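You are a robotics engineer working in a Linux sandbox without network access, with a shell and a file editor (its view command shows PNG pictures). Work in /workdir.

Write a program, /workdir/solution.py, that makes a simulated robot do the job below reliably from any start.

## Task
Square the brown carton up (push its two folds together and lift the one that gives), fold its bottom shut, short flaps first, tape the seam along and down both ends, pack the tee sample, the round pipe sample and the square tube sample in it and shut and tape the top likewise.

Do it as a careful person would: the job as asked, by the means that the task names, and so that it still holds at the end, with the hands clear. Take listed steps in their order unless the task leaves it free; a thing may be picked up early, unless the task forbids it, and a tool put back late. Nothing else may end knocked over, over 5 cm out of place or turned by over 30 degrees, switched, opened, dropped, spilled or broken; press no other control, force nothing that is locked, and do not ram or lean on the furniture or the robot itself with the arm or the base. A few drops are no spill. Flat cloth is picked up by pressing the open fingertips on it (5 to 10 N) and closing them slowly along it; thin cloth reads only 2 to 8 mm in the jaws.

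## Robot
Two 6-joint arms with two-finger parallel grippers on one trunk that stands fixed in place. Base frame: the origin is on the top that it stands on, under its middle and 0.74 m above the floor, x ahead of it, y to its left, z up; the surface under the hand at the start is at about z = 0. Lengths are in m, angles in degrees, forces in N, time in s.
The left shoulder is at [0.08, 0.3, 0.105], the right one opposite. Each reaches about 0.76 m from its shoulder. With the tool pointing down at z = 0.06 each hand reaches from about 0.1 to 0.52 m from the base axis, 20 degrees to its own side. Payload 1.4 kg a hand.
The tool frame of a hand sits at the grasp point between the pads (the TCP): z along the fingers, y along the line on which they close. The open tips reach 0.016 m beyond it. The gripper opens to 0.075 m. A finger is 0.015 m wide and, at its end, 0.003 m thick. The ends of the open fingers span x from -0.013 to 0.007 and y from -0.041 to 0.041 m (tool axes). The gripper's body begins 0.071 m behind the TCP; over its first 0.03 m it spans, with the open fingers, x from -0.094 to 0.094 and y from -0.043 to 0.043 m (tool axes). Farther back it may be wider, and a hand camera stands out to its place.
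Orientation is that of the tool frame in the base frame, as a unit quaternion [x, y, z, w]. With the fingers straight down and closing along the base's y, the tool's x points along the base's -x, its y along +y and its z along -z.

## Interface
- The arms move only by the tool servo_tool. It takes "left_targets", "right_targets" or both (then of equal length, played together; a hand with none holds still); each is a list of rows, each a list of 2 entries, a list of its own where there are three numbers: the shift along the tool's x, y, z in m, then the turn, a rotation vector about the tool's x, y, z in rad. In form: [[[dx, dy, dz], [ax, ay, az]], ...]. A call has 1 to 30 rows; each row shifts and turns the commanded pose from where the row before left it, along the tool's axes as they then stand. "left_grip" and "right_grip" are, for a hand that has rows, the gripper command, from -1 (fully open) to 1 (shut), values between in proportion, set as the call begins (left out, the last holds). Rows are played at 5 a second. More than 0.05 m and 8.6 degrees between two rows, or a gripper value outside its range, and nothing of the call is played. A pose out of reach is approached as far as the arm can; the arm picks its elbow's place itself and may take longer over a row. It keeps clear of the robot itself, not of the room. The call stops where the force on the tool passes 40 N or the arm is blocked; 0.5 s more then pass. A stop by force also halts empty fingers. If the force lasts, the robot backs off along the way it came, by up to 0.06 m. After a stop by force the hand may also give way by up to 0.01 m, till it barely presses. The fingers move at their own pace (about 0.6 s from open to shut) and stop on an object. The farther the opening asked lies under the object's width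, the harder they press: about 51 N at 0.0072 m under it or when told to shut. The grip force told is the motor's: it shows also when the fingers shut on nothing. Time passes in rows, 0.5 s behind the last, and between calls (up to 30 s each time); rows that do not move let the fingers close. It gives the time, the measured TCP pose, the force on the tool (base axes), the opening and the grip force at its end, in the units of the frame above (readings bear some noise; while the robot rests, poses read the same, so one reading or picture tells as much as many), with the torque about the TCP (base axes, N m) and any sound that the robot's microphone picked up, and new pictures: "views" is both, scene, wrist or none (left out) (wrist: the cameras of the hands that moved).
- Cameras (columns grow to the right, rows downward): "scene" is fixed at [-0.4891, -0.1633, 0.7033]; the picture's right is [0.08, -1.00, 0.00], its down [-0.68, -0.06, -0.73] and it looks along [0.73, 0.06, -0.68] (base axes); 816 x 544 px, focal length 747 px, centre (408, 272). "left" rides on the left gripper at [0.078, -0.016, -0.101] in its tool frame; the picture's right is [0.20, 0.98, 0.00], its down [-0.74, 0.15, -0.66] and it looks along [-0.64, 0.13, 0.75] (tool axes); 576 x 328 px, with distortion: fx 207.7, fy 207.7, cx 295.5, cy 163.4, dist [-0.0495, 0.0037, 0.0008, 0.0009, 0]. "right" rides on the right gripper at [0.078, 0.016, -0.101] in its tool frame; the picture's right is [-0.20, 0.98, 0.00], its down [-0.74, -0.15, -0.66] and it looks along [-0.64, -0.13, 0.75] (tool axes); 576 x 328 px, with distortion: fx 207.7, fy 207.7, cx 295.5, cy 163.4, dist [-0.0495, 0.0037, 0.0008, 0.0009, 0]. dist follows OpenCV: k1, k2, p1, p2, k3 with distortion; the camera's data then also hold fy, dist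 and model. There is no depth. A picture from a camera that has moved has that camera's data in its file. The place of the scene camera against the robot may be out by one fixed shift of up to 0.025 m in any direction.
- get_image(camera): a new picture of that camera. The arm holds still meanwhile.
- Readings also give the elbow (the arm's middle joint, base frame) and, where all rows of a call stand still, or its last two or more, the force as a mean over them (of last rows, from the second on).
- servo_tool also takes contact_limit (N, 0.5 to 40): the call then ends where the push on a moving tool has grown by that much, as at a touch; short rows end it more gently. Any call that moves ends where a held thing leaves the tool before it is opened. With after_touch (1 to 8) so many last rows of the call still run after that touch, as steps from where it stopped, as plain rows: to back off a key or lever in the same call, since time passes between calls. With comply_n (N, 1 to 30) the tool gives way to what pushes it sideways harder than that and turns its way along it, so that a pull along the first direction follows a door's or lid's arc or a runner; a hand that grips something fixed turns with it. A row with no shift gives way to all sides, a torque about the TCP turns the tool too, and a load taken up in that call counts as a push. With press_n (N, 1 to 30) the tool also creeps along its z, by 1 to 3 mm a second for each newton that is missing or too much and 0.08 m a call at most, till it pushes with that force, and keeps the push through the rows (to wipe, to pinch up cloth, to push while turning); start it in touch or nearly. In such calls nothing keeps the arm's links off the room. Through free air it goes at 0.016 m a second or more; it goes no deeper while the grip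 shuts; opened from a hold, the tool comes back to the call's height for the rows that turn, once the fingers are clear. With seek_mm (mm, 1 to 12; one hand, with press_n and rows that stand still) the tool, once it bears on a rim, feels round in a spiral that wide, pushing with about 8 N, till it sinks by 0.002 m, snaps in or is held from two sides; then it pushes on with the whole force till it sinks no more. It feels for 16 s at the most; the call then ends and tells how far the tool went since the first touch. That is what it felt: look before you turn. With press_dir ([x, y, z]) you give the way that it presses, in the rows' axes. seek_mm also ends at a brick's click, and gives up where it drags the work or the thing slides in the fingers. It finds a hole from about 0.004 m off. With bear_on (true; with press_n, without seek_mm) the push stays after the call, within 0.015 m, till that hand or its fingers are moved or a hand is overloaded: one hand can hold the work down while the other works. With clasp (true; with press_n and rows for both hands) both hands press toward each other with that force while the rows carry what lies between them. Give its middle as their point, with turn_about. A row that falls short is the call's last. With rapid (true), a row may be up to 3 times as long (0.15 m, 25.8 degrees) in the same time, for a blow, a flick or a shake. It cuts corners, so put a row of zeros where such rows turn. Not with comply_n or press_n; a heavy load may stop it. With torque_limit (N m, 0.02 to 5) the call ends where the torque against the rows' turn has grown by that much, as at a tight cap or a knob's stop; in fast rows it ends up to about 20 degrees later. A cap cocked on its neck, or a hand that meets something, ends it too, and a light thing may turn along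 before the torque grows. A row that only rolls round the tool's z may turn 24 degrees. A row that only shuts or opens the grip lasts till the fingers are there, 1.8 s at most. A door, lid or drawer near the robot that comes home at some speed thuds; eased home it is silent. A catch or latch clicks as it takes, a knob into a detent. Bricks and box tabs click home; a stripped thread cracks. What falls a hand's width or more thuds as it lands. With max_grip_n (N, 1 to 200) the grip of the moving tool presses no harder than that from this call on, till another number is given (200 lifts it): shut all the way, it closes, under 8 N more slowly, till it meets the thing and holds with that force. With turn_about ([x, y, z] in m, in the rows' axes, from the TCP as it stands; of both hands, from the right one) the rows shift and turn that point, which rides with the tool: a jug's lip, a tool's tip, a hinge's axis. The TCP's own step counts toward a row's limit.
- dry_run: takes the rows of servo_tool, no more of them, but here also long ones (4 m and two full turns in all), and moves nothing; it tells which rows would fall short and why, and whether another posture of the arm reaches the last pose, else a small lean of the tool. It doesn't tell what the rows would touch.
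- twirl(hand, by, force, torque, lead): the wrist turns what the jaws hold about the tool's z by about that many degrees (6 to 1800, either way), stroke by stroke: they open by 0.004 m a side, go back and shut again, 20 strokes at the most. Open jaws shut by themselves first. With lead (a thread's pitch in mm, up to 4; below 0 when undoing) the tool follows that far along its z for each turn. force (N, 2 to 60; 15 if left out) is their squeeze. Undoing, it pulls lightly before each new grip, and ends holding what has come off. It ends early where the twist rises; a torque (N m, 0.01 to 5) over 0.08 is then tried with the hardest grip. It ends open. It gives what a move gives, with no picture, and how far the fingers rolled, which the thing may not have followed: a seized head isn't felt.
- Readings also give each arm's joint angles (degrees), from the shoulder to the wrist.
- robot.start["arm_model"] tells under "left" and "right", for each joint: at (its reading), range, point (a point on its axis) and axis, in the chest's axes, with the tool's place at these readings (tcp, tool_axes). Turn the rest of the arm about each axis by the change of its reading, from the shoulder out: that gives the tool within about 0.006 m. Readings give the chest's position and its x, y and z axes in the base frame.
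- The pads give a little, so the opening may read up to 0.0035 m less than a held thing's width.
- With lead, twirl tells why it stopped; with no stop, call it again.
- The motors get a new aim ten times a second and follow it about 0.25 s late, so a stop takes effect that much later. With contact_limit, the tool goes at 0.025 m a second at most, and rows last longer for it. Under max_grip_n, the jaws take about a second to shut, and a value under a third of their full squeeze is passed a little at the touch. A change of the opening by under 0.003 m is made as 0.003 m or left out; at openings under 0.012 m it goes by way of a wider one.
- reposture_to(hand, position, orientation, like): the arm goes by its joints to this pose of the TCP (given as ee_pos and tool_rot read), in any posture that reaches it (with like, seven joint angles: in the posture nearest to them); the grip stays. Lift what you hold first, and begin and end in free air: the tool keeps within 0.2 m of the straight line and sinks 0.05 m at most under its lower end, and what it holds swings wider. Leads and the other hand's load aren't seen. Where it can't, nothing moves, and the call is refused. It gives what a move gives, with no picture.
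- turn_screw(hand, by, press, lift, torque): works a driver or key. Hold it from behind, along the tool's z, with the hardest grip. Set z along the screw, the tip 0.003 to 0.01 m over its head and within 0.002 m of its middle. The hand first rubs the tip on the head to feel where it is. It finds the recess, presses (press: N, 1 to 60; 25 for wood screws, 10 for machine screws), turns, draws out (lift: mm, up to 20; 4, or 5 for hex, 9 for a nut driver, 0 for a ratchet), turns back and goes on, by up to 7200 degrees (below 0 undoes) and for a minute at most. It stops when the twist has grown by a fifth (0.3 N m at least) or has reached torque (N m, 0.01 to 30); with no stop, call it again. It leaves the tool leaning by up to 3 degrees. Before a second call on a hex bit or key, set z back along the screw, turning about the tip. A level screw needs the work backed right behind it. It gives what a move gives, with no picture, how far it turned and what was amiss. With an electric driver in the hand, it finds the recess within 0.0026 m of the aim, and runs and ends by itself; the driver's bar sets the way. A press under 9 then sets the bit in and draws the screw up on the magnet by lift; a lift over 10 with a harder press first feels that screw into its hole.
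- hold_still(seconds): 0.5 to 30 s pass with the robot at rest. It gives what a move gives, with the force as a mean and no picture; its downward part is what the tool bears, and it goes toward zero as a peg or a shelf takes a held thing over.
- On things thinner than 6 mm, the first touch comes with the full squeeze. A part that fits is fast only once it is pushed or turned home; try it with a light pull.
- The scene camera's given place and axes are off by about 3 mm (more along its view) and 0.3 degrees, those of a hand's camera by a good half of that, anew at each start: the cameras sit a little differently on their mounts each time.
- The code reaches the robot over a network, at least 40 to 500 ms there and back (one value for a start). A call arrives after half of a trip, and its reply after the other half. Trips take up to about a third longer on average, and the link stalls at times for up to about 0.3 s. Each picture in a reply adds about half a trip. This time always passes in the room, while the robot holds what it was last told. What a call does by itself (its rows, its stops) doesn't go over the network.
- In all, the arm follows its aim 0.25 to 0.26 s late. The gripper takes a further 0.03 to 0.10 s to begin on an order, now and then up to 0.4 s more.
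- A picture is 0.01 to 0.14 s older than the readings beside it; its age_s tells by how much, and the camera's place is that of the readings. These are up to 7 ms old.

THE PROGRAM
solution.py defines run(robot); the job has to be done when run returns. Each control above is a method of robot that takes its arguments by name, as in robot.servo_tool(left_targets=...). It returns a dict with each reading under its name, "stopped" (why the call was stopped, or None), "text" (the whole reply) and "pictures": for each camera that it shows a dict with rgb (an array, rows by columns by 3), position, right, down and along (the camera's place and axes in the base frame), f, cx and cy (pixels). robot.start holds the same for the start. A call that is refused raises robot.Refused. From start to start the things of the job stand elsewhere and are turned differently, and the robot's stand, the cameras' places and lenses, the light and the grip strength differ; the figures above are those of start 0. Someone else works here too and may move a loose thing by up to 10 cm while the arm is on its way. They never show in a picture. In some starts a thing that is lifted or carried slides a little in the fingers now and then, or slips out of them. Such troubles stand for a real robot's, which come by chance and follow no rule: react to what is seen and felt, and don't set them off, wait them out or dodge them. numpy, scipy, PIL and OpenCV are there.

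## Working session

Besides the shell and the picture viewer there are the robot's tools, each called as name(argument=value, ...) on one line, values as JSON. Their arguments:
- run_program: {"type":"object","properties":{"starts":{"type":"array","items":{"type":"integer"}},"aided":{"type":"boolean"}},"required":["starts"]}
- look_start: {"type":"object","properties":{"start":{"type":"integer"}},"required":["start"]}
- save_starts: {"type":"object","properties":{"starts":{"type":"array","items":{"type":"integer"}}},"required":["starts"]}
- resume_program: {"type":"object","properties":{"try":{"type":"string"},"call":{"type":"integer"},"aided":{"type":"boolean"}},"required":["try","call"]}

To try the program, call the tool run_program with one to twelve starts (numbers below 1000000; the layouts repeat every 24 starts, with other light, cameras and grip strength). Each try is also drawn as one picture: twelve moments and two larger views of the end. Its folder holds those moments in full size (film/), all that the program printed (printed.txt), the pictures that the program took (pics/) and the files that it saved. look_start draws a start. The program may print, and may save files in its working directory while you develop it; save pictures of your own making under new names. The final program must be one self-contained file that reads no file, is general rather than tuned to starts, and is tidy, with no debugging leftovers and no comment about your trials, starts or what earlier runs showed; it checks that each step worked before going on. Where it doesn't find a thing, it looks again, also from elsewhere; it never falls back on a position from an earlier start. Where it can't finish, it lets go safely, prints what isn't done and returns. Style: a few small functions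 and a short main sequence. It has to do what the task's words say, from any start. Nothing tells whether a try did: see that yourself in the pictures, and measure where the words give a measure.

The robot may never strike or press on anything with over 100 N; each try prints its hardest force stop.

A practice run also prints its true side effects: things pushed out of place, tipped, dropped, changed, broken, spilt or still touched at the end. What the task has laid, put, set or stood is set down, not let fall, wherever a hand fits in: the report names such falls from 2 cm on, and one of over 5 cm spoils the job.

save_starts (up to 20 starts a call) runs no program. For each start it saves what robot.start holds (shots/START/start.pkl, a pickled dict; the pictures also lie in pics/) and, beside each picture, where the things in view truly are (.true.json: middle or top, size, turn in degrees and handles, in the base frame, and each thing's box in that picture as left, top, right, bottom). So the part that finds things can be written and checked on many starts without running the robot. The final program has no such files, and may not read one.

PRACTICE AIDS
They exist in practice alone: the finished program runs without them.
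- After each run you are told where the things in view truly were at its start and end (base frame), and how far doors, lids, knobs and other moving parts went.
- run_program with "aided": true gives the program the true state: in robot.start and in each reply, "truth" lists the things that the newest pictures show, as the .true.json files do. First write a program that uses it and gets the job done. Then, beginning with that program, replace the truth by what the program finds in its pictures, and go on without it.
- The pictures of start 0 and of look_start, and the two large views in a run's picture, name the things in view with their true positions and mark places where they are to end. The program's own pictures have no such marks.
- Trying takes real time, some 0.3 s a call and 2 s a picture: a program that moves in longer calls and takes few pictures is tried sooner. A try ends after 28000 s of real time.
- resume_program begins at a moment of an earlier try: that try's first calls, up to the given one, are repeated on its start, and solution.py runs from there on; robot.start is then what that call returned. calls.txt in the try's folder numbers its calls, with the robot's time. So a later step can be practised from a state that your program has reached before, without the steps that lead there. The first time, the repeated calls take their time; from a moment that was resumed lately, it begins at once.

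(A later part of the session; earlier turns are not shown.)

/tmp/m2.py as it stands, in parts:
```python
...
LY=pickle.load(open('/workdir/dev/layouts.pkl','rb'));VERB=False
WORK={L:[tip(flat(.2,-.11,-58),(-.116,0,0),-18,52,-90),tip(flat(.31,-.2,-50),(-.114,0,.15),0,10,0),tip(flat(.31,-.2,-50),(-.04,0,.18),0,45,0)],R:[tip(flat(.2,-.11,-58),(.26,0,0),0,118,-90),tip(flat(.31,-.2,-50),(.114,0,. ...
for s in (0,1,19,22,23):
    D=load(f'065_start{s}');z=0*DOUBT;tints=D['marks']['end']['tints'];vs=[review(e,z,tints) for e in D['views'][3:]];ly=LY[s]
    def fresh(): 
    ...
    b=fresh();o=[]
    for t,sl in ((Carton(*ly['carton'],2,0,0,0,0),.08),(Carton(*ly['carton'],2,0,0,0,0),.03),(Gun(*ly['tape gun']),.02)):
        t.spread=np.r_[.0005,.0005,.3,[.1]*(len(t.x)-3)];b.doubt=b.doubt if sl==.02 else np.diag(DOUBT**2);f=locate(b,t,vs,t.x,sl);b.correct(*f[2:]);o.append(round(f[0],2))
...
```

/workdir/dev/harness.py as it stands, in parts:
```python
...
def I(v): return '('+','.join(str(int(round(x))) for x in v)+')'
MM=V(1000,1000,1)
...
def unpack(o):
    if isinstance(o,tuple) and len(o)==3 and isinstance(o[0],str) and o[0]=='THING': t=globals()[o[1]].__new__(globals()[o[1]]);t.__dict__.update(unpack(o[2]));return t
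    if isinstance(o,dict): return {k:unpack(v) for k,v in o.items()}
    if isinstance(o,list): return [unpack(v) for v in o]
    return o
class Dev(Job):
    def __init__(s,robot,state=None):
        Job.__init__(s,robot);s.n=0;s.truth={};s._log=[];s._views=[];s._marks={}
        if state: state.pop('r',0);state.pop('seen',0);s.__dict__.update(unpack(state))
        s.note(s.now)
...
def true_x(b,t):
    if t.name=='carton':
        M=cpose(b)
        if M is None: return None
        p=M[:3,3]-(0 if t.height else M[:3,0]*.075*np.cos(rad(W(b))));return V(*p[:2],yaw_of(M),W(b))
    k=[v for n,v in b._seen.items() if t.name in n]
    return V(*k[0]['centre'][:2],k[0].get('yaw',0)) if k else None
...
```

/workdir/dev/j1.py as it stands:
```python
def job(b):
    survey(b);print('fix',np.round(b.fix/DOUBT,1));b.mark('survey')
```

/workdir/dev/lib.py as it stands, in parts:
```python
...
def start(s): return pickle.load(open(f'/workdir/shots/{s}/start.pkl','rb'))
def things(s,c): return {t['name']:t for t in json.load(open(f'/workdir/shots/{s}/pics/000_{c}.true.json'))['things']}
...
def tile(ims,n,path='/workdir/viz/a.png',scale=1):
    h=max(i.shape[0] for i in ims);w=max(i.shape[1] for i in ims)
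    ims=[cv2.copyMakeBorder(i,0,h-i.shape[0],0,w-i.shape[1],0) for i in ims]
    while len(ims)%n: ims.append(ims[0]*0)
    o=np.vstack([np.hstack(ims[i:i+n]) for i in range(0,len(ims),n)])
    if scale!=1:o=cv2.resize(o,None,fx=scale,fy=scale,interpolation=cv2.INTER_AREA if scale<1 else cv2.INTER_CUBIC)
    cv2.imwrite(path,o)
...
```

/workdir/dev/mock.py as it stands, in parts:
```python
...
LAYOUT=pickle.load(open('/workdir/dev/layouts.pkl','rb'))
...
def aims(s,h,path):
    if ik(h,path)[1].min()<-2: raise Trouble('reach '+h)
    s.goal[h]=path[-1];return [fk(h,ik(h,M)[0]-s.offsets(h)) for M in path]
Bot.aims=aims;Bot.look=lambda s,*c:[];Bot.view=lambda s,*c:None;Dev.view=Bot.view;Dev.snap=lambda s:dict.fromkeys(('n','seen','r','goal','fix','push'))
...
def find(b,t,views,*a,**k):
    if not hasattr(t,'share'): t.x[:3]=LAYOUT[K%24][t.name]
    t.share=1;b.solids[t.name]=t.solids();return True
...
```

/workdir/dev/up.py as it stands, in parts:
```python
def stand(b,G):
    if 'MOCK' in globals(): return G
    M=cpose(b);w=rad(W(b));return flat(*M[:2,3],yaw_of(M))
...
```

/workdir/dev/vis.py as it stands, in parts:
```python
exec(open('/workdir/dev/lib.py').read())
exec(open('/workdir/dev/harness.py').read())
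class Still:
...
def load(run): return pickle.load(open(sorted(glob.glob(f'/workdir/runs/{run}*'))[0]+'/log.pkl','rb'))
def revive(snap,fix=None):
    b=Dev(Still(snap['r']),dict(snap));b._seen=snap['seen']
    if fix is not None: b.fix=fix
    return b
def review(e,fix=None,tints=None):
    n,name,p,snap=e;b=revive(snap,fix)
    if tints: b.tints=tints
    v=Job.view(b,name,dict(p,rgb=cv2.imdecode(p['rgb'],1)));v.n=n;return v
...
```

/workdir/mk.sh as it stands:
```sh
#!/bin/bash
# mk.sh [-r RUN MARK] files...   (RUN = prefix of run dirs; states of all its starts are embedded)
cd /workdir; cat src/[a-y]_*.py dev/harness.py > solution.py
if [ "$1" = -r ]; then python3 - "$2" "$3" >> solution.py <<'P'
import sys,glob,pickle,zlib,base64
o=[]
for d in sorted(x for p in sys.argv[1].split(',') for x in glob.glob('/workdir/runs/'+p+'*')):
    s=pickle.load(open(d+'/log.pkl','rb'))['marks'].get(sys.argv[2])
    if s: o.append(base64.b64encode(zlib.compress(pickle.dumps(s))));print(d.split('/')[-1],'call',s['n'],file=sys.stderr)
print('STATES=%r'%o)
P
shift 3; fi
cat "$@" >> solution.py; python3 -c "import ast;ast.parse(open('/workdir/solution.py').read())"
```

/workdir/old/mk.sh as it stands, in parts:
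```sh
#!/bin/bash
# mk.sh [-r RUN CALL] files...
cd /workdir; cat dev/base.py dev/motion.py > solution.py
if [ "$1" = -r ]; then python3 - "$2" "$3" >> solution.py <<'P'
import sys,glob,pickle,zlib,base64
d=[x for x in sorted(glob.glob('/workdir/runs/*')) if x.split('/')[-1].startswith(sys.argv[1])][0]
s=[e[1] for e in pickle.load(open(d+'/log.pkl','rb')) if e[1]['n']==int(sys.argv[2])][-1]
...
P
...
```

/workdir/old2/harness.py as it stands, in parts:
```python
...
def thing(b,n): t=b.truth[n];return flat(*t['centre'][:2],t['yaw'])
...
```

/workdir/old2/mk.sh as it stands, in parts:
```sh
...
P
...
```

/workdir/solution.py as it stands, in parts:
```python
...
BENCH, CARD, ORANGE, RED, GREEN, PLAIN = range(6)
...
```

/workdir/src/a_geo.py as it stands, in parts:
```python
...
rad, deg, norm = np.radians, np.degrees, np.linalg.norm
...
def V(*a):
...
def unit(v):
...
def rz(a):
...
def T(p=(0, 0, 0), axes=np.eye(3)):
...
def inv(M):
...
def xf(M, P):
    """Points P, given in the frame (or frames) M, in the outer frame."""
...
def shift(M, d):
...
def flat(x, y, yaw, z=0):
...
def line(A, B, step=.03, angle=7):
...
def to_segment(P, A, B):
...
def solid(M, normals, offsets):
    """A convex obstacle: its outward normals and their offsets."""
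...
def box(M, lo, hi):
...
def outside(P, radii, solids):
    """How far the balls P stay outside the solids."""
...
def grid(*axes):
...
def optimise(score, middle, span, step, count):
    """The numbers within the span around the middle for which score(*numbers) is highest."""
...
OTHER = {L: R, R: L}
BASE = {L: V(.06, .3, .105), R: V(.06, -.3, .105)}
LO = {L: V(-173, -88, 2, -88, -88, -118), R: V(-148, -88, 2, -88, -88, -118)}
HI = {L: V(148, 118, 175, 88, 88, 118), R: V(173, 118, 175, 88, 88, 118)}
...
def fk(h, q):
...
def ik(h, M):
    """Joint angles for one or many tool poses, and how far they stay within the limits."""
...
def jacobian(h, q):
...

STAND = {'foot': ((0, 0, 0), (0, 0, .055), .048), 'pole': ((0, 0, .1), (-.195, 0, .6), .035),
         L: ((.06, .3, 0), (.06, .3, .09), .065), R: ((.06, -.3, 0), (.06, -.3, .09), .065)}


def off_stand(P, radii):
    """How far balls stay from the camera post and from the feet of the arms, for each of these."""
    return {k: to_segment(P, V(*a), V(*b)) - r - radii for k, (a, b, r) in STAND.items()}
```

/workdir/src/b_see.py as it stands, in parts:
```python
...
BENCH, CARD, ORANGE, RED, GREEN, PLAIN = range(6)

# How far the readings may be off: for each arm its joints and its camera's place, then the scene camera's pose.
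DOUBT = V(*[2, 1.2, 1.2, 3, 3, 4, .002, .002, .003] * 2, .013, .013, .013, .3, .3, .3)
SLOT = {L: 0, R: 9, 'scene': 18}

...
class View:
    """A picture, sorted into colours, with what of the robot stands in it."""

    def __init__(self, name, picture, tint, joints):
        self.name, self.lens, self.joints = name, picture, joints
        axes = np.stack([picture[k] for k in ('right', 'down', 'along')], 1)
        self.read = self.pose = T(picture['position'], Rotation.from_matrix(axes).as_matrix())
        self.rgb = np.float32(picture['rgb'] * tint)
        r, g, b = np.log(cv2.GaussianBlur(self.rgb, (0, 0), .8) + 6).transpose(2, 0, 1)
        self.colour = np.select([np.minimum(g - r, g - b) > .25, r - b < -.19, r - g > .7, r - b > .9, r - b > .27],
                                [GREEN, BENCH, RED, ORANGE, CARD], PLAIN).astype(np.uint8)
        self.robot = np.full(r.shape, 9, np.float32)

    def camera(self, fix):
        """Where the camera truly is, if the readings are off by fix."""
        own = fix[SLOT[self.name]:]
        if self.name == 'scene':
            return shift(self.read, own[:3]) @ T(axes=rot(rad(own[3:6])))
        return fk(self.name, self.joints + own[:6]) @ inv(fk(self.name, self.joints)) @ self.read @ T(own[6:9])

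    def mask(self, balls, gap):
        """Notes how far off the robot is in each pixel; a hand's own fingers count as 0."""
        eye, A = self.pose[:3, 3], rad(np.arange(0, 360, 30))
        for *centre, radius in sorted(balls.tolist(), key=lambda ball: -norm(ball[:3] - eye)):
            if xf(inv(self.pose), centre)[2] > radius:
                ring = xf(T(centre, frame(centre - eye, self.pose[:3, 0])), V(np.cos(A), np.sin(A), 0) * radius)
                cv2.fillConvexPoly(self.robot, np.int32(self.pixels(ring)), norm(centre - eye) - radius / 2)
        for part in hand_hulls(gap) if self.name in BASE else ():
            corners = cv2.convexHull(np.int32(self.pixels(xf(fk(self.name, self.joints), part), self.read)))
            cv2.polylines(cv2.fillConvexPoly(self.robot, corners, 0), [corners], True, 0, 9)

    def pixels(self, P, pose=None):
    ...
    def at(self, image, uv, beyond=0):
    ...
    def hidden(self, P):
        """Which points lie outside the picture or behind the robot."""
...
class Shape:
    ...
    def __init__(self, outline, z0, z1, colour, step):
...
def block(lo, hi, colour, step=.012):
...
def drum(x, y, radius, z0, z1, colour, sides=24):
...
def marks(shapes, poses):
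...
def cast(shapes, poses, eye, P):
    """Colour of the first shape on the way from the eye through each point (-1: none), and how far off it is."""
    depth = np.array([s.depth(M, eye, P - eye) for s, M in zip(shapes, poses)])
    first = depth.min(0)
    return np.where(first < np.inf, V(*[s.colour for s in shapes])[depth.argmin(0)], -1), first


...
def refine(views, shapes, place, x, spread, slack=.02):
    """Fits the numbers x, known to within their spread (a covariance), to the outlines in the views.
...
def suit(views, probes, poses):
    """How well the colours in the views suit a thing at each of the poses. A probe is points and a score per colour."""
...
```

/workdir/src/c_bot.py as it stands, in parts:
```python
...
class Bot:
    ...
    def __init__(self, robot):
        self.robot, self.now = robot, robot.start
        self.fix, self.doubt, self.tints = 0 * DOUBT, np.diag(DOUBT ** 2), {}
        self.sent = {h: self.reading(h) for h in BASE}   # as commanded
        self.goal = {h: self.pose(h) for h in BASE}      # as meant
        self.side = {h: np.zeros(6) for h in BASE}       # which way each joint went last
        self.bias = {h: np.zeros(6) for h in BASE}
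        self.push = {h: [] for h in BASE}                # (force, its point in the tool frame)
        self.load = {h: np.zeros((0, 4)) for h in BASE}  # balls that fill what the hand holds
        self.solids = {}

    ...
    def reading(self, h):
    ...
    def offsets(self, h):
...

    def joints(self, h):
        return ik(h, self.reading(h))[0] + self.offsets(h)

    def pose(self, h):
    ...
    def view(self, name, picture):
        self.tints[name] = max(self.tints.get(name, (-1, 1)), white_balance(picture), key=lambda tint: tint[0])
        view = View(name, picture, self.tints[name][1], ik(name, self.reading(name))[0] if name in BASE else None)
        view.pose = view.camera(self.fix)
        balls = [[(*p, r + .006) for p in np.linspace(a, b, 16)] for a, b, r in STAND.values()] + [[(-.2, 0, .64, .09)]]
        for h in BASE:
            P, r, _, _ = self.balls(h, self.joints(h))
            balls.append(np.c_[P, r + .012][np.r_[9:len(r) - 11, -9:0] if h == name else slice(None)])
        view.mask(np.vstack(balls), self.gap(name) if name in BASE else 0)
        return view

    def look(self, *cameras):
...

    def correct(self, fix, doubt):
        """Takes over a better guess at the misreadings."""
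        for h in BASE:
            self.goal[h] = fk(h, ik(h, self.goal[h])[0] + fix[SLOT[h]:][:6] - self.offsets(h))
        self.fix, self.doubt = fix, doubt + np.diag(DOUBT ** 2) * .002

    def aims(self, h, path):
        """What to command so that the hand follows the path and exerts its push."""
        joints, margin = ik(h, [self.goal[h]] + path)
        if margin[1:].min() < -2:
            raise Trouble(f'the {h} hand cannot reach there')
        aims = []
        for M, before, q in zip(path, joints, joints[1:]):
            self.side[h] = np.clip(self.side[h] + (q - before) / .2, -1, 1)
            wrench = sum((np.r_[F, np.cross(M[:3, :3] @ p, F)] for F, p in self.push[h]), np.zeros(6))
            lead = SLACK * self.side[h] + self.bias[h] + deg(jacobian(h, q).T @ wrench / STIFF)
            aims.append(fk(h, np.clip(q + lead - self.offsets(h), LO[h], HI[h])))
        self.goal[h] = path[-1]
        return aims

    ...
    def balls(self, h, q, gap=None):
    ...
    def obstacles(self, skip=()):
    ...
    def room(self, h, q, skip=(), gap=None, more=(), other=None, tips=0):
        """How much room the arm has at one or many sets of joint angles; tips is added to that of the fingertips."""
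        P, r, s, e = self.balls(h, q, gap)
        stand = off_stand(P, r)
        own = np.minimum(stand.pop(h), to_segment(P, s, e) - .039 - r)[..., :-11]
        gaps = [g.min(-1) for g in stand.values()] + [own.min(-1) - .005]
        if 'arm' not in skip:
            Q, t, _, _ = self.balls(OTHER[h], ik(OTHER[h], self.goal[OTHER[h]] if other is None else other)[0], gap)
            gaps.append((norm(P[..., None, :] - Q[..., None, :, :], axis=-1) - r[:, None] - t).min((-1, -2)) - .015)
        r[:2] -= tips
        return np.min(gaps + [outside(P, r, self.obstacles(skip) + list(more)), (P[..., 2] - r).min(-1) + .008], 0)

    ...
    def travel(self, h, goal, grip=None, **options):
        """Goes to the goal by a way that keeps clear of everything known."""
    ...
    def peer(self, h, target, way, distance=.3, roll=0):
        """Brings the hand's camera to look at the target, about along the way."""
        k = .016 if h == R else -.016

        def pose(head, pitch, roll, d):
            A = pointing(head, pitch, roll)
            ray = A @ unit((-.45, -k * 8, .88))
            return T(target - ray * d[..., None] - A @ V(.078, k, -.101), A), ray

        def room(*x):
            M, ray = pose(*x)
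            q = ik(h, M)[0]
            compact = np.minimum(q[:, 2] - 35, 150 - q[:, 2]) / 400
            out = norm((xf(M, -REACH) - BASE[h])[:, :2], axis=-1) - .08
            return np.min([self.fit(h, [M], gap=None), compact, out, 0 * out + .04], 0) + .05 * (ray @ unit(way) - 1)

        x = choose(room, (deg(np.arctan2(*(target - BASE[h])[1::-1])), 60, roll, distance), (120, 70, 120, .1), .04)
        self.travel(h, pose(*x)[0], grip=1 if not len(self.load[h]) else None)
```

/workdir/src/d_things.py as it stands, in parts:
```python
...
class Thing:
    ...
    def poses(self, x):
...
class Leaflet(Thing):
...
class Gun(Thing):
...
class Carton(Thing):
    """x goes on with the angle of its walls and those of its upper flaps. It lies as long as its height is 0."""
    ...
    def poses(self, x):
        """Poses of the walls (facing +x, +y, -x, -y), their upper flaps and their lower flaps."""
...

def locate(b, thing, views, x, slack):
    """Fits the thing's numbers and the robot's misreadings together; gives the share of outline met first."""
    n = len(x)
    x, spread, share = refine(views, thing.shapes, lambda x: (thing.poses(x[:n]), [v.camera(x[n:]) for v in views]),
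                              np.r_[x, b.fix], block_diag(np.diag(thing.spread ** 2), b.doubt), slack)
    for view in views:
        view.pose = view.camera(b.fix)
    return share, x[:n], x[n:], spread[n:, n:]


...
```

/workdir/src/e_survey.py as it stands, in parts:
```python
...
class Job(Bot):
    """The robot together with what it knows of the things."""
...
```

```bash
cd /workdir && python3 - <<'E'
def sub(f,*pairs):
    s=open(f).read()
    for a,b in zip(pairs[::2],pairs[1::2]):
        assert a in s,(f,a[:60]);s=s.replace(a,b)
    open(f,'w').write(s)
open('dev/sub.py','w').write('''def sub(f,*pairs):
    f='/workdir/'+f;s=open(f).read()
    for a,b in zip(pairs[::2],pairs[1::2]):
        assert a in s,(f,a[:60]);s=s.replace(a,b)
    open(f,'w').write(s)
''')
sub('src/a_geo.py',"BASE = {L: V(.06, .3, .105), R: V(.06, -.3, .105)}\n","""BUILT = {L: V(.06, .3, .105), R: V(.06, -.3, .105)}
BASE = dict(BUILT)                              # where the arms stand by the latest pictures
""",
"""STAND = {'foot': ((0, 0, 0), (0, 0, .055), .048), 'pole': ((0, 0, .1), (-.195, 0, .6), .035),
         L: ((.06, .3, 0), (.06, .3, .09), .065), R: ((.06, -.3, 0), (.06, -.3, .09), .065)}


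def off_stand(P, radii):
    \"\"\"How far balls stay from the camera post and from the feet of the arms, for each of these.\"\"\"
    return {k: to_segment(P, V(*a), V(*b)) - r - radii for k, (a, b, r) in STAND.items()}
""",'''def stand():
    """Ends and radii of the camera post and of the feet of the arms."""
    return {'foot': (0 * Z, .055 * Z, .048), 'pole': (.1 * Z, V(-.195, 0, .6), .035),
            **{h: (p - .105 * Z, p - .015 * Z, .065) for h, p in BASE.items()}}


def off_stand(P, radii):
    return {k: to_segment(P, a, b) - r - radii for k, (a, b, r) in stand().items()}
''')
sub('src/b_see.py',"""# How far the readings may be off: for each arm its joints and its camera's place, then the scene camera's pose.
DOUBT = V(*[2, 1.2, 1.2, 3, 3, 4, .002, .002, .003] * 2, .013, .013, .013, .3, .3, .3)
SLOT = {L: 0, R: 9, 'scene': 18}""","""# How far the readings may be off: for each arm its joints, its foot and its camera, then the scene camera's pose.
DOUBT = V(*[.6, .7, 1.1, 3, 2.2, 3, .002, .002, .005, .002, .002, .003] * 2, .013, .013, .013, .3, .3, .3)
SLOT = {L: 0, R: 12, 'scene': 24}""",
"""    def __init__(self, name, picture, tint, joints):
        self.name, self.lens, self.joints = name, picture, joints
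""","""    def __init__(self, name, picture, tint, hand=None, joints=None):
        self.name, self.lens, self.hand, self.joints = name, picture, hand, joints
""",
"        return fk(self.name, self.joints + own[:6]) @ inv(fk(self.name, self.joints)) @ self.read @ T(own[6:9])",
"""        hand = shift(fk(self.name, self.joints + own[:6]), BUILT[self.name] + own[6:9] - BASE[self.name])
        return hand @ inv(self.hand) @ self.read @ T(own[9:12])""",
"xf(fk(self.name, self.joints), part), self.read)","xf(self.hand, part), self.read)")
sub('src/c_bot.py',"""        self.fix, self.doubt, self.tints = 0 * DOUBT, np.diag(DOUBT ** 2), {}
""","""        BASE.update(BUILT)
        self.fix, self.tints, ties = 0 * DOUBT, {}, np.diag(DOUBT)
        for h in BASE:                                   # the misreadings cancel where the hands begin
            i = SLOT[h]
            ties[i + 6:i + 9, i:i + 6] = -jacobian(h, self.read_joints(h))[:3] * rad(DOUBT[i:i + 6])
        self.doubt = ties @ ties.T
""",
"""    def joints(self, h):
        return ik(h, self.reading(h))[0] + self.offsets(h)
""","""    def read_joints(self, h):
        return ik(h, shift(self.reading(h), BASE[h] - BUILT[h]))[0]

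    def joints(self, h):
        return self.read_joints(h) + self.offsets(h)
""",
"view = View(name, picture, self.tints[name][1], ik(name, self.reading(name))[0] if name in BASE else None)",
"""arm = (self.reading(name), self.read_joints(name)) if name in BASE else ()
        view = View(name, picture, self.tints[name][1], *arm)""",
"for a, b, r in STAND.values()] + [[(-.2, 0, .64, .09)]]","for a, b, r in stand().values()]\n        balls.append([(-.2, 0, .64, .09)])",
"""            self.goal[h] = fk(h, ik(h, self.goal[h])[0] + fix[SLOT[h]:][:6] - self.offsets(h))
        self.fix, self.doubt = fix, doubt + np.diag(DOUBT ** 2) * .002""",
"""            q = ik(h, self.goal[h])[0] + fix[SLOT[h]:][:6] - self.offsets(h)
            BASE[h] = BUILT[h] + fix[SLOT[h] + 6:][:3]
            self.goal[h] = fk(h, q)
        self.fix, self.doubt = fix, doubt + np.diag(DOUBT ** 2) * .001""",
"aims.append(fk(h, np.clip(q + lead - self.offsets(h), LO[h], HI[h])))","aims.append(shift(fk(h, np.clip(q + lead - self.offsets(h), LO[h], HI[h])), BUILT[h] - BASE[h]))",
"""        stand = off_stand(P, r)
        own = np.minimum(stand.pop(h), to_segment(P, s, e) - .039 - r)[..., :-11]
        gaps = [g.min(-1) for g in stand.values()]""","""        fixed = off_stand(P, r)
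        own = np.minimum(fixed.pop(h), to_segment(P, s, e) - .039 - r)[..., :-11]
        gaps = [g.min(-1) for g in fixed.values()]""")
sub('dev/harness.py',"s.__dict__.update(unpack(state))","s.__dict__.update(unpack(state));BASE.update({h:BUILT[h]+s.fix[SLOT[h]+6:][:3] for h in BASE})")
sub('dev/mock.py',"return [fk(h,ik(h,M)[0]-s.offsets(h)) for M in path]","return [shift(fk(h,ik(h,M)[0]-s.offsets(h)),BUILT[h]-BASE[h]) for M in path]")
E
cat > /tmp/m3.py <<'E'
exec(open('/tmp/m2.py').read().split('for s in')[0])
ims=[];top=[]
for s in (0,1,19,22,23):
    D=load(f'065_start{s}');z=0*DOUBT;ly=LY[s]
    for e in D['views']: e[3]['fix']=z
    tints=D['marks']['end']['tints'];vs=[review(e,z,tints) for e in D['views']];sn=dict(D['marks']['end'],fix=z);sn.pop('doubt')
    def fresh():
        b=revive(sn,z);b.doubt=Job(Still(start(s))).doubt
        for v in vs: v.pose=v.camera(z)
        return b
    b=fresh();o=[]
    for t,sl in ((Carton(*ly['carton'],2,0,0,0,0),.1),(Gun(*ly['tape gun']),.02)):
        t.spread=np.r_[.0005,.0005,.3,[.1]*(len(t.x)-3)];f=locate(b,t,vs,t.x,sl);b.correct(*f[2:]);o.append(round(float(f[0]),2))
    ref=b.fix.copy();print(s,o)
    def rep():
        e=(c.x[:2]-ly['carton'][:2]);d=lambda h:(ref-b.fix)[SLOT[h]:];return I(e*1000)+' tips '+' '.join(I(((M-fk(h,ik(h,M)[0]+d(h)[:6]))[:3,3]-d(h)[6:9]-np.r_[e,0])*1000) for h in BASE for M in WORK[h])
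    b=fresh();c=Carton(.2,-.1,-70,2,0,0,0,0);ok=find(b,c,vs,(.3,.35,90),.1);print('   ',round(c.share,2),rep())
    g=Gun(.35,-.4,0);find(b,g,vs,(.35,.4,180),.02);print('    +gun',round(g.share,2),I((g.x-ly['tape gun'])*MM),rep())
    G=grid(np.arange(-.3,1.1,.005),np.arange(.7,-1,-.005),[0]);votes=np.zeros((2,len(G)))
    for v in vs:
        v.pose=v.camera(b.fix);vis=~v.hidden(G)&(xf(inv(v.pose),G)[:,2]>.02);k=v.at(v.colour,v.pixels(G))==BENCH;votes+=[vis&k,vis&~k]
    im=np.uint8(np.c_[votes[0]>0,(votes[0]==0)&(votes[1]>0),(votes[0]==0)&(votes[1]>0)]*200).reshape(-1,280,3).copy()
    px=lambda p:(int((p[0]+.3)/.005),int((.7-p[1])/.005))
    n=V(.707,.707) if s!=22 else V(1,0);t=V(-n[1],n[0])
    for d in(.5,.55,.6): cv2.line(im,px(n*d-t),px(n*d+t),(0,0,255),1)
    for p in(BUILT[L],BUILT[R],(0,0)): cv2.circle(im,px(p),3,(255,255,255),-1)
    top.append(im)
tile(top,5,scale=1.1)
E
python3 /tmp/m3.py
```

```text
0 [0.91, 0.72]
    0.91 (3,-1) tips (-1,0,1) (0,0,1) (0,0,1) (-3,2,1) (-1,1,1) (3,1,2)
    +gun 0.72 (3,0,1) (3,-1) tips (-1,0,0) (0,1,0) (0,1,0) (0,1,0) (0,1,0) (0,1,0)
1 [0.97, 0.74]
    0.95 (5,1) tips (-2,-1,-1) (-1,-1,0) (-1,1,1) (-1,-2,3) (-2,-1,4) (-3,-1,3)
    +gun 0.73 (3,-1,1) (5,1) tips (-3,-1,-1) (-2,0,-1) (-2,1,0) (-2,-1,0) (-2,-1,1) (-2,-1,1)
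19 [0.91, 0.63]
    0.91 (0,0) tips (0,0,1) (0,-1,0) (0,-1,0) (-1,-2,4) (1,-3,4) (2,-3,3)
    +gun 0.62 (-1,-3,1) (0,0) tips (-1,-1,1) (-1,-1,1) (-1,-1,1) (-1,-2,1) (-1,-2,1) (-1,-2,0)
22 [0.95, 0.77]
    0.95 (2,-2) tips (-1,0,1) (0,1,1) (0,0,1) (0,1,2) (0,1,1) (-1,1,1)
    +gun 0.77 (3,-4,0) (2,-2) tips (-1,0,1) (0,0,1) (0,0,1) (0,1,1) (0,2,1) (0,1,1)
23 [0.92, 0.7]
    0.91 (2,2) tips (0,-1,1) (0,-2,0) (-1,-1,1) (0,-2,2) (0,-2,3) (-3,-3,3)
    +gun 0.71 (1,0,1) (2,2) tips (0,-2,0) (0,-2,0) (0,-1,1) (0,-1,1) (0,-1,1) (0,-1,1)
```

View /workdir/viz/a.png

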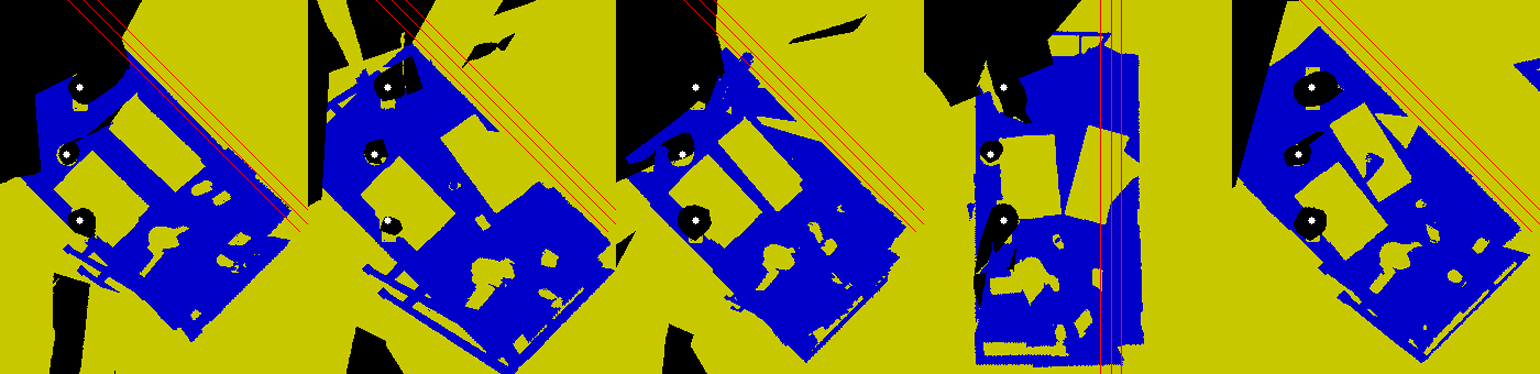

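```bash
cd /workdir && python3 - <<'E'
exec(open('dev/sub.py').read())
s=open('src/d_things.py').read();i=s.index('def locate')
s=s[:i]+'''class Sample(Thing):
    """A grey piece of metal; half is half its size, and width is what the jaws hold of it."""
    spread = V(.015, .015, 15)

    @property
    def probes(self):
        ring = grid(*[np.linspace(-1, 1, 5)] * 2, [0])
        P = marks(self.shapes, self.poses(np.zeros(3)))
        return [(P[::3] * .8 + Z * .003, (-1, -1, -1, -1, -1, 1)),
                (ring[abs(ring).max(1) == 1] * (self.half + .007), (.5, 0, 0, 0, 0, -.5))]

    def solids(self):
        return [box(self.pose, self.half * (-1, -1, 0), self.half * (1, 1, 2))]


class Tee(Sample):
    name, half, width = 'tee sample', V(.04, .024, .018), .005
    shapes = [block((-.04, -.024, 0), (.04, .024, .005), PLAIN, .006),
              block((-.04, -.0025, 0), (.04, .0025, .036), PLAIN, .006)]


class Pipe(Sample):
    name, half, width = 'round pipe sample', V(.024, .024, .019), .048
    shapes = [drum(0, 0, .024, 0, .038, PLAIN)]


class Tube(Sample):
    name, half, width = 'square tube sample', V(.045, .015, .015), .03
    shapes = [block((-.045, -.015, 0), (.045, .015, .03), PLAIN, .006)]


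def locate(b, thing, views, x, slack):
    """Fits the thing's numbers and the robot's misreadings together; gives the share of outline met first."""
    n = len(x)
    x, spread, share = refine(views, thing.shapes, lambda x: (thing.poses(x[:n]), [v.camera(x[n:]) for v in views]),
                              np.r_[x, b.fix], block_diag(np.diag(thing.spread ** 2), b.doubt), slack)
    return share, x[:n], x[n:], spread[n:, n:]


def seek(b, thing, views, span, slack):
    """The best fit for the thing within the span around where it was last."""
    fit = locate(b, thing, views, thing.x, slack)
    if fit[0] > .7:
        return fit
    b.align(views)
    span, step, probes = V(*span), np.minimum(V(*span) / 4, (.025, .025, 12)), thing.probes
    x = optimise(lambda *x: suit(views, probes, flat(*x)), thing.x[:3], span, step, int(np.prod(1 + 2 * span / step)))
    return max(fit, locate(b, thing, views, np.r_[x, thing.x[3:]], slack), key=lambda fit: fit[0])


def find(b, thing, views, span=(.13, .13, 30), slack=.02):
    """Tells whether the views show the thing, and if so notes where it is."""
    thing.share, x, fix, doubt = seek(b, thing, views, span, slack)
    if thing.share > .3:
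        thing.x = x
        b.solids[thing.name] = thing.solids()
    if thing.share > .7:
        b.correct(fix, doubt)
    return thing.share > .3
'''
open('src/d_things.py','w').write(s)
sub('src/c_bot.py','''    def correct(self''','''    def align(self, views):
        for view in views:
            view.pose = view.camera(self.fix)

    def correct(self''',"0 * out + .04], 0)","0 * out + .05], 0)","(120, 70, 120, .1), .04)","(120, 70, 120, .1), .05)")
sub('dev/harness.py',"k=[v for n,v in b._seen.items() if t.name in n]","k=[v for n,v in b._seen.items() if t.name in n and not t.name=='carton']")
E
cat > src/e_survey.py <<'E'


# ---------------------------------------------------------------- getting to know the bench

CELLS = grid(np.arange(-.2, 1, .005), np.arange(-1, .6, .005), [0]).reshape(-1, 240, 3)


class Job(Bot):
    """The robot together with what it knows of the things."""

    def __init__(self, robot):
        super().__init__(robot)
        self.leaflet, self.gun = Leaflet(.45, -.05, -60), Gun(.35, -.4, 0)
        self.carton, self.samples = Carton(.2, -.1, -70, 2, 0, 0, 0, 0), {}
        self.bare = np.zeros(CELLS.shape[:2], bool)      # the cells that were seen as bare bench


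def glance(b, h, target, slant=.6, distance=.3, roll=0):
    """A picture of the target, from above and from the arm's own side."""
    b.peer(h, target, unit((target - BASE[h]) * (1, 1, 0)) * slant - Z, distance, roll)
    return b.look(h)


def chart(b, views):
    """Notes where the bench is bare, and takes its far edge behind the leaflet for a wall."""
    b.align(views)
    b.bare = np.any([(v.at(v.colour, v.pixels(CELLS)) == BENCH) & ~v.hidden(CELLS) for v in views], 0)
    broad = cv2.morphologyEx(np.uint8(b.bare), cv2.MORPH_OPEN, np.ones((9, 9))) > 0
    if broad.any():
        normals = rz(b.leaflet.x[2] + np.arange(-25, 26))[:, :, 1]
        far = np.percentile(CELLS[broad] @ normals.T, 99.8, axis=0)
        i = np.argmin(far - normals @ b.leaflet.pose[:3, 3])
        b.solids['wall'] = [solid(T(), [-normals[i]], [-far[i] - .04])]


def small_things(b):
    """Places of gaps in the bare bench that are as large as a sample and belong to nothing known."""
    A = np.float32(b.bare)
    score = cv2.blur(A, (23, 23)) - 1.5 * cv2.blur(A, (5, 5)) - .5 * cv2.blur(A, (11, 11))
    score[outside(CELLS[..., None, :] + Z * .002, .015, b.obstacles(['clutter'])) < 0] = 0
    score[np.min(list(off_stand(CELLS, .04).values()), 0) < 0] = 0
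    places = []
    while score.max() > .25 and len(places) < 8:
        places.append(CELLS.reshape(-1, 3)[score.argmax()])
        score[norm(CELLS - places[-1], axis=-1) < .065] = 0
    return places


def find_samples(b, views):
    """Looks closely at each small thing on the bench, till the three samples are known."""
    tried = []
    for spot in ((.6, -.25), (.45, -.55), (.65, -.45), (.35, -.15), (.25, -.6)):
        views = views + glance(b, R, V(*spot, 0), .5)
        chart(b, views)
        for p in small_things(b):
            if len(b.samples) < 3 and all(norm(p - q) > .04 for q in tried):
                tried.append(p)
                near = glance(b, R, p, .5, .22) + views[-1:]
                kinds = [kind(*p[:2], 0) for kind in (Tee, Pipe, Tube)]
                fits = [seek(b, kind, near, (.04, .04, 90), .006) for kind in kinds]
                (share, sample.x, *_), sample = max(zip(fits, kinds), key=lambda pair: pair[0][0]) if False else (None, None)
        if len(b.samples) == 3:
            return


def survey(b):
    """Finds the things, and from their pictures learns how far the robot's readings are off."""
    views = [b.view(*item) for item in b.robot.start['pictures'].items()]
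    find(b, b.leaflet, views, (.3, .45, 90), .03)
    chart(b, views)
    b.solids['clutter'] = [solid(T(), [Z], [.06])] + [(N, d + .02) for N, d in b.leaflet.solids()]
    for h in BASE:
        b.travel(h, fk(h, np.r_[b.joints(h)[0], -22, 88, 75, 0, 0]))
    views += glance(b, L, V(.2, 0, 0)) + glance(b, R, V(.3, -.25, 0), .2) + b.look('scene')
    find(b, b.carton, views, (.3, .35, 90), .1)
    find(b, b.leaflet, views, (.1, .1, 20), .03)
    middle = xf(b.carton.pose, X * .075)
    for slant, roll in ((.8, -70), (.5, 70)):
        views += glance(b, L, middle, slant, .3, roll) + glance(b, R, middle + X * .08, slant - .3, .3, roll)
    views += glance(b, R, V(.4, -.5, 0))
    find(b, b.carton, views[6:], (.3, .35, 90), .04)
    find(b, b.gun, views, (.35, .4, 180))
    find(b, b.leaflet, views[3:], (.1, .1, 20))
    find_samples(b, views)
    del b.solids['clutter']
E
python3 - <<'E'
exec(open('/workdir/dev/sub.py').read())
sub('src/e_survey.py',"""                kinds = [kind(*p[:2], 0) for kind in (Tee, Pipe, Tube)]
                fits = [seek(b, kind, near, (.04, .04, 90), .006) for kind in kinds]
                (share, sample.x, *_), sample = max(zip(fits, kinds), key=lambda pair: pair[0][0]) if False else (None, None)
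""","""                identify(b, p, near)
""",'''def find_samples''','''def identify(b, p, views):
    """Notes the thing at p as the sample that it looks like, or as something else to keep clear of."""
    kinds = [kind(*p[:2], 0) for kind in (Tee, Pipe, Tube)]
    for kind in kinds:
        kind.share, kind.x, _, _ = seek(b, kind, views, (.04, .04, 90), .006)
    print('ID', I(p*1000), [(round(float(k.share),2), I(k.x*MM)) for k in kinds])
    sample = max(kinds, key=lambda kind: kind.share)
    if sample.share > max(.45, getattr(b.samples.get(sample.name), 'share', 0)):
        b.samples[sample.name], b.solids[sample.name] = sample, sample.solids()
    else:
        b.solids.setdefault('others', []).append(box(T(p), (-.03, -.03, 0), (.03, .03, .03)))


def find_samples''')
E
cat > dev/mock_more.py <<'E'
def chart(b,views):
    ly=LAYOUT[K%24];g=ly['tape gun'];sq=abs(g[2]-5)<1;n=V(1,0,0) if sq else V(.707,.707,0);u=V(n[1],-n[0],0);v0=.68 if sq else n[:2]@g[:2]+.505;u0=u[:2]@g[:2]
    b.solids['wall']=[solid(T(),[-n],[-v0-.04])];b.bare=(CELLS@n<v0)&(CELLS@n>v0-.75)&(CELLS@u<u0+.42)
    for k,v in ly.items():
        if 'sample' in k or 'insul' in k: b.bare&=norm(CELLS[...,:2]-v[:2],axis=-1)>.045
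    b.bare&=outside(CELLS[...,None,:]+Z*.001,.005,b.obstacles(['clutter']))>0
def find_samples(b,views):
    chart(b,views)
    for k in(Tee,Pipe,Tube): t=k(*LAYOUT[K%24][k.name]);t.share=1;b.samples[t.name]=t;b.solids[t.name]=t.solids();glance(b,R,t.pose[:3,3],.5,.22)
G.update(chart=chart,find_samples=find_samples)
E
./mk.sh dev/j1.py && python3 dev/mock.py 0,1,2,9,11,12,14,19,22,23 | grep -v fix | tr '\n' ' '
```

```text
START 0 4s START 1 5s START 2 4s START 9 3s   TROUBLE no free way for the left hand ['job:1047', 'survey:936', 'travel:696'] START 11 6s START 12 4s START 14 2s   TROUBLE no free way for the left hand ['job:1047', 'survey:936', 'travel:696'] START 19 5s START 22 4s START 23 9s 
```

```bash
cd /workdir; ls; ls src dev; wc -l src/*.py dev/*.py | tail -70; cat mk.sh
```

```text
dev
mk.sh
old
old2
pics
runs
shots
solution.py
src
start0
viz
dev:
base.py
cal.py
cal2.py
cal3.py
cart.py
col.pkl
crop.py
fitcol.py
fitcol2.py
gun.py
gun2.py
gunhist.py
gunplan.py
harness.py
hist.py
j1.py
kin.py
last.py
layouts.pkl
lib.py
mock.py
mock_more.py
mont.py
motion.py
p1.py
p10.py
p11.py
p12.py
p13.py
p14.py
p15.py
p16.py
p17.py
p18.py
p19.py
p2.py
p20.py
p21.py
p22.py
p23.py
p24.py
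p25.py
p26.py
p27.py
p28.py
p29.py
p3.py
p30.py
p31.py
p32.py
p4.py
p5.py
p6.py
p7.py
p8.py
p9.py
pr.sh
rect.py
sub.py
t.py
t1.py
tools.py
up.py
vis.py

src:
a_geo.py
b_see.py
c_bot.py
d_things.py
e_survey.py
   252 src/a_geo.py
   200 src/b_see.py
   266 src/c_bot.py
   134 src/d_things.py
    96 src/e_survey.py
   100 dev/base.py
    32 dev/cal.py
    12 dev/cal2.py
    39 dev/cal3.py
    19 dev/cart.py
     9 dev/crop.py
    29 dev/fitcol.py
    23 dev/fitcol2.py
    12 dev/gun.py
    14 dev/gun2.py
    13 dev/gunhist.py
    36 dev/gunplan.py
    97 dev/harness.py
     8 dev/hist.py
     2 dev/j1.py
    22 dev/kin.py
    16 dev/last.py
    25 dev/lib.py
    37 dev/mock.py
    10 dev/mock_more.py
    18 dev/mont.py
   137 dev/motion.py
    21 dev/p1.py
    11 dev/p10.py
    26 dev/p11.py
    27 dev/p12.py
    10 dev/p13.py
    10 dev/p14.py
    21 dev/p15.py
    27 dev/p16.py
    20 dev/p17.py
     2 dev/p18.py
    26 dev/p19.py
    28 dev/p2.py
    13 dev/p20.py
    24 dev/p21.py
    30 dev/p22.py
    31 dev/p23.py
    38 dev/p24.py
    31 dev/p25.py
    21 dev/p26.py
    20 dev/p27.py
    17 dev/p28.py
    24 dev/p29.py
    22 dev/p3.py
    40 dev/p30.py
    24 dev/p31.py
    19 dev/p32.py
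    31 dev/p4.py
    17 dev/p5.py
    16 dev/p6.py
    13 dev/p7.py
    12 dev/p8.py
    28 dev/p9.py
     6 dev/rect.py
     5 dev/sub.py
    25 dev/t.py
     7 dev/t1.py
    57 dev/tools.py
    29 dev/up.py
    24 dev/vis.py
  2511 total
#!/bin/bash
# mk.sh [-r RUN MARK] files...   (RUN = prefix of run dirs; states of all its starts are embedded)
cd /workdir; cat src/[a-y]_*.py dev/harness.py > solution.py
if [ "$1" = -r ]; then python3 - "$2" "$3" >> solution.py <<'P'
import sys,glob,pickle,zlib,base64
o=[]
for d in sorted(x for p in sys.argv[1].split(',') for x in glob.glob('/workdir/runs/'+p+'*')):
    s=pickle.load(open(d+'/log.pkl','rb'))['marks'].get(sys.argv[2])
    if s: o.append(base64.b64encode(zlib.compress(pickle.dumps(s))));print(d.split('/')[-1],'call',s['n'],file=sys.stderr)
print('STATES=%r'%o)
P
shift 3; fi
cat "$@" >> solution.py; python3 -c "import ast;ast.parse(open('/workdir/solution.py').read())"
```

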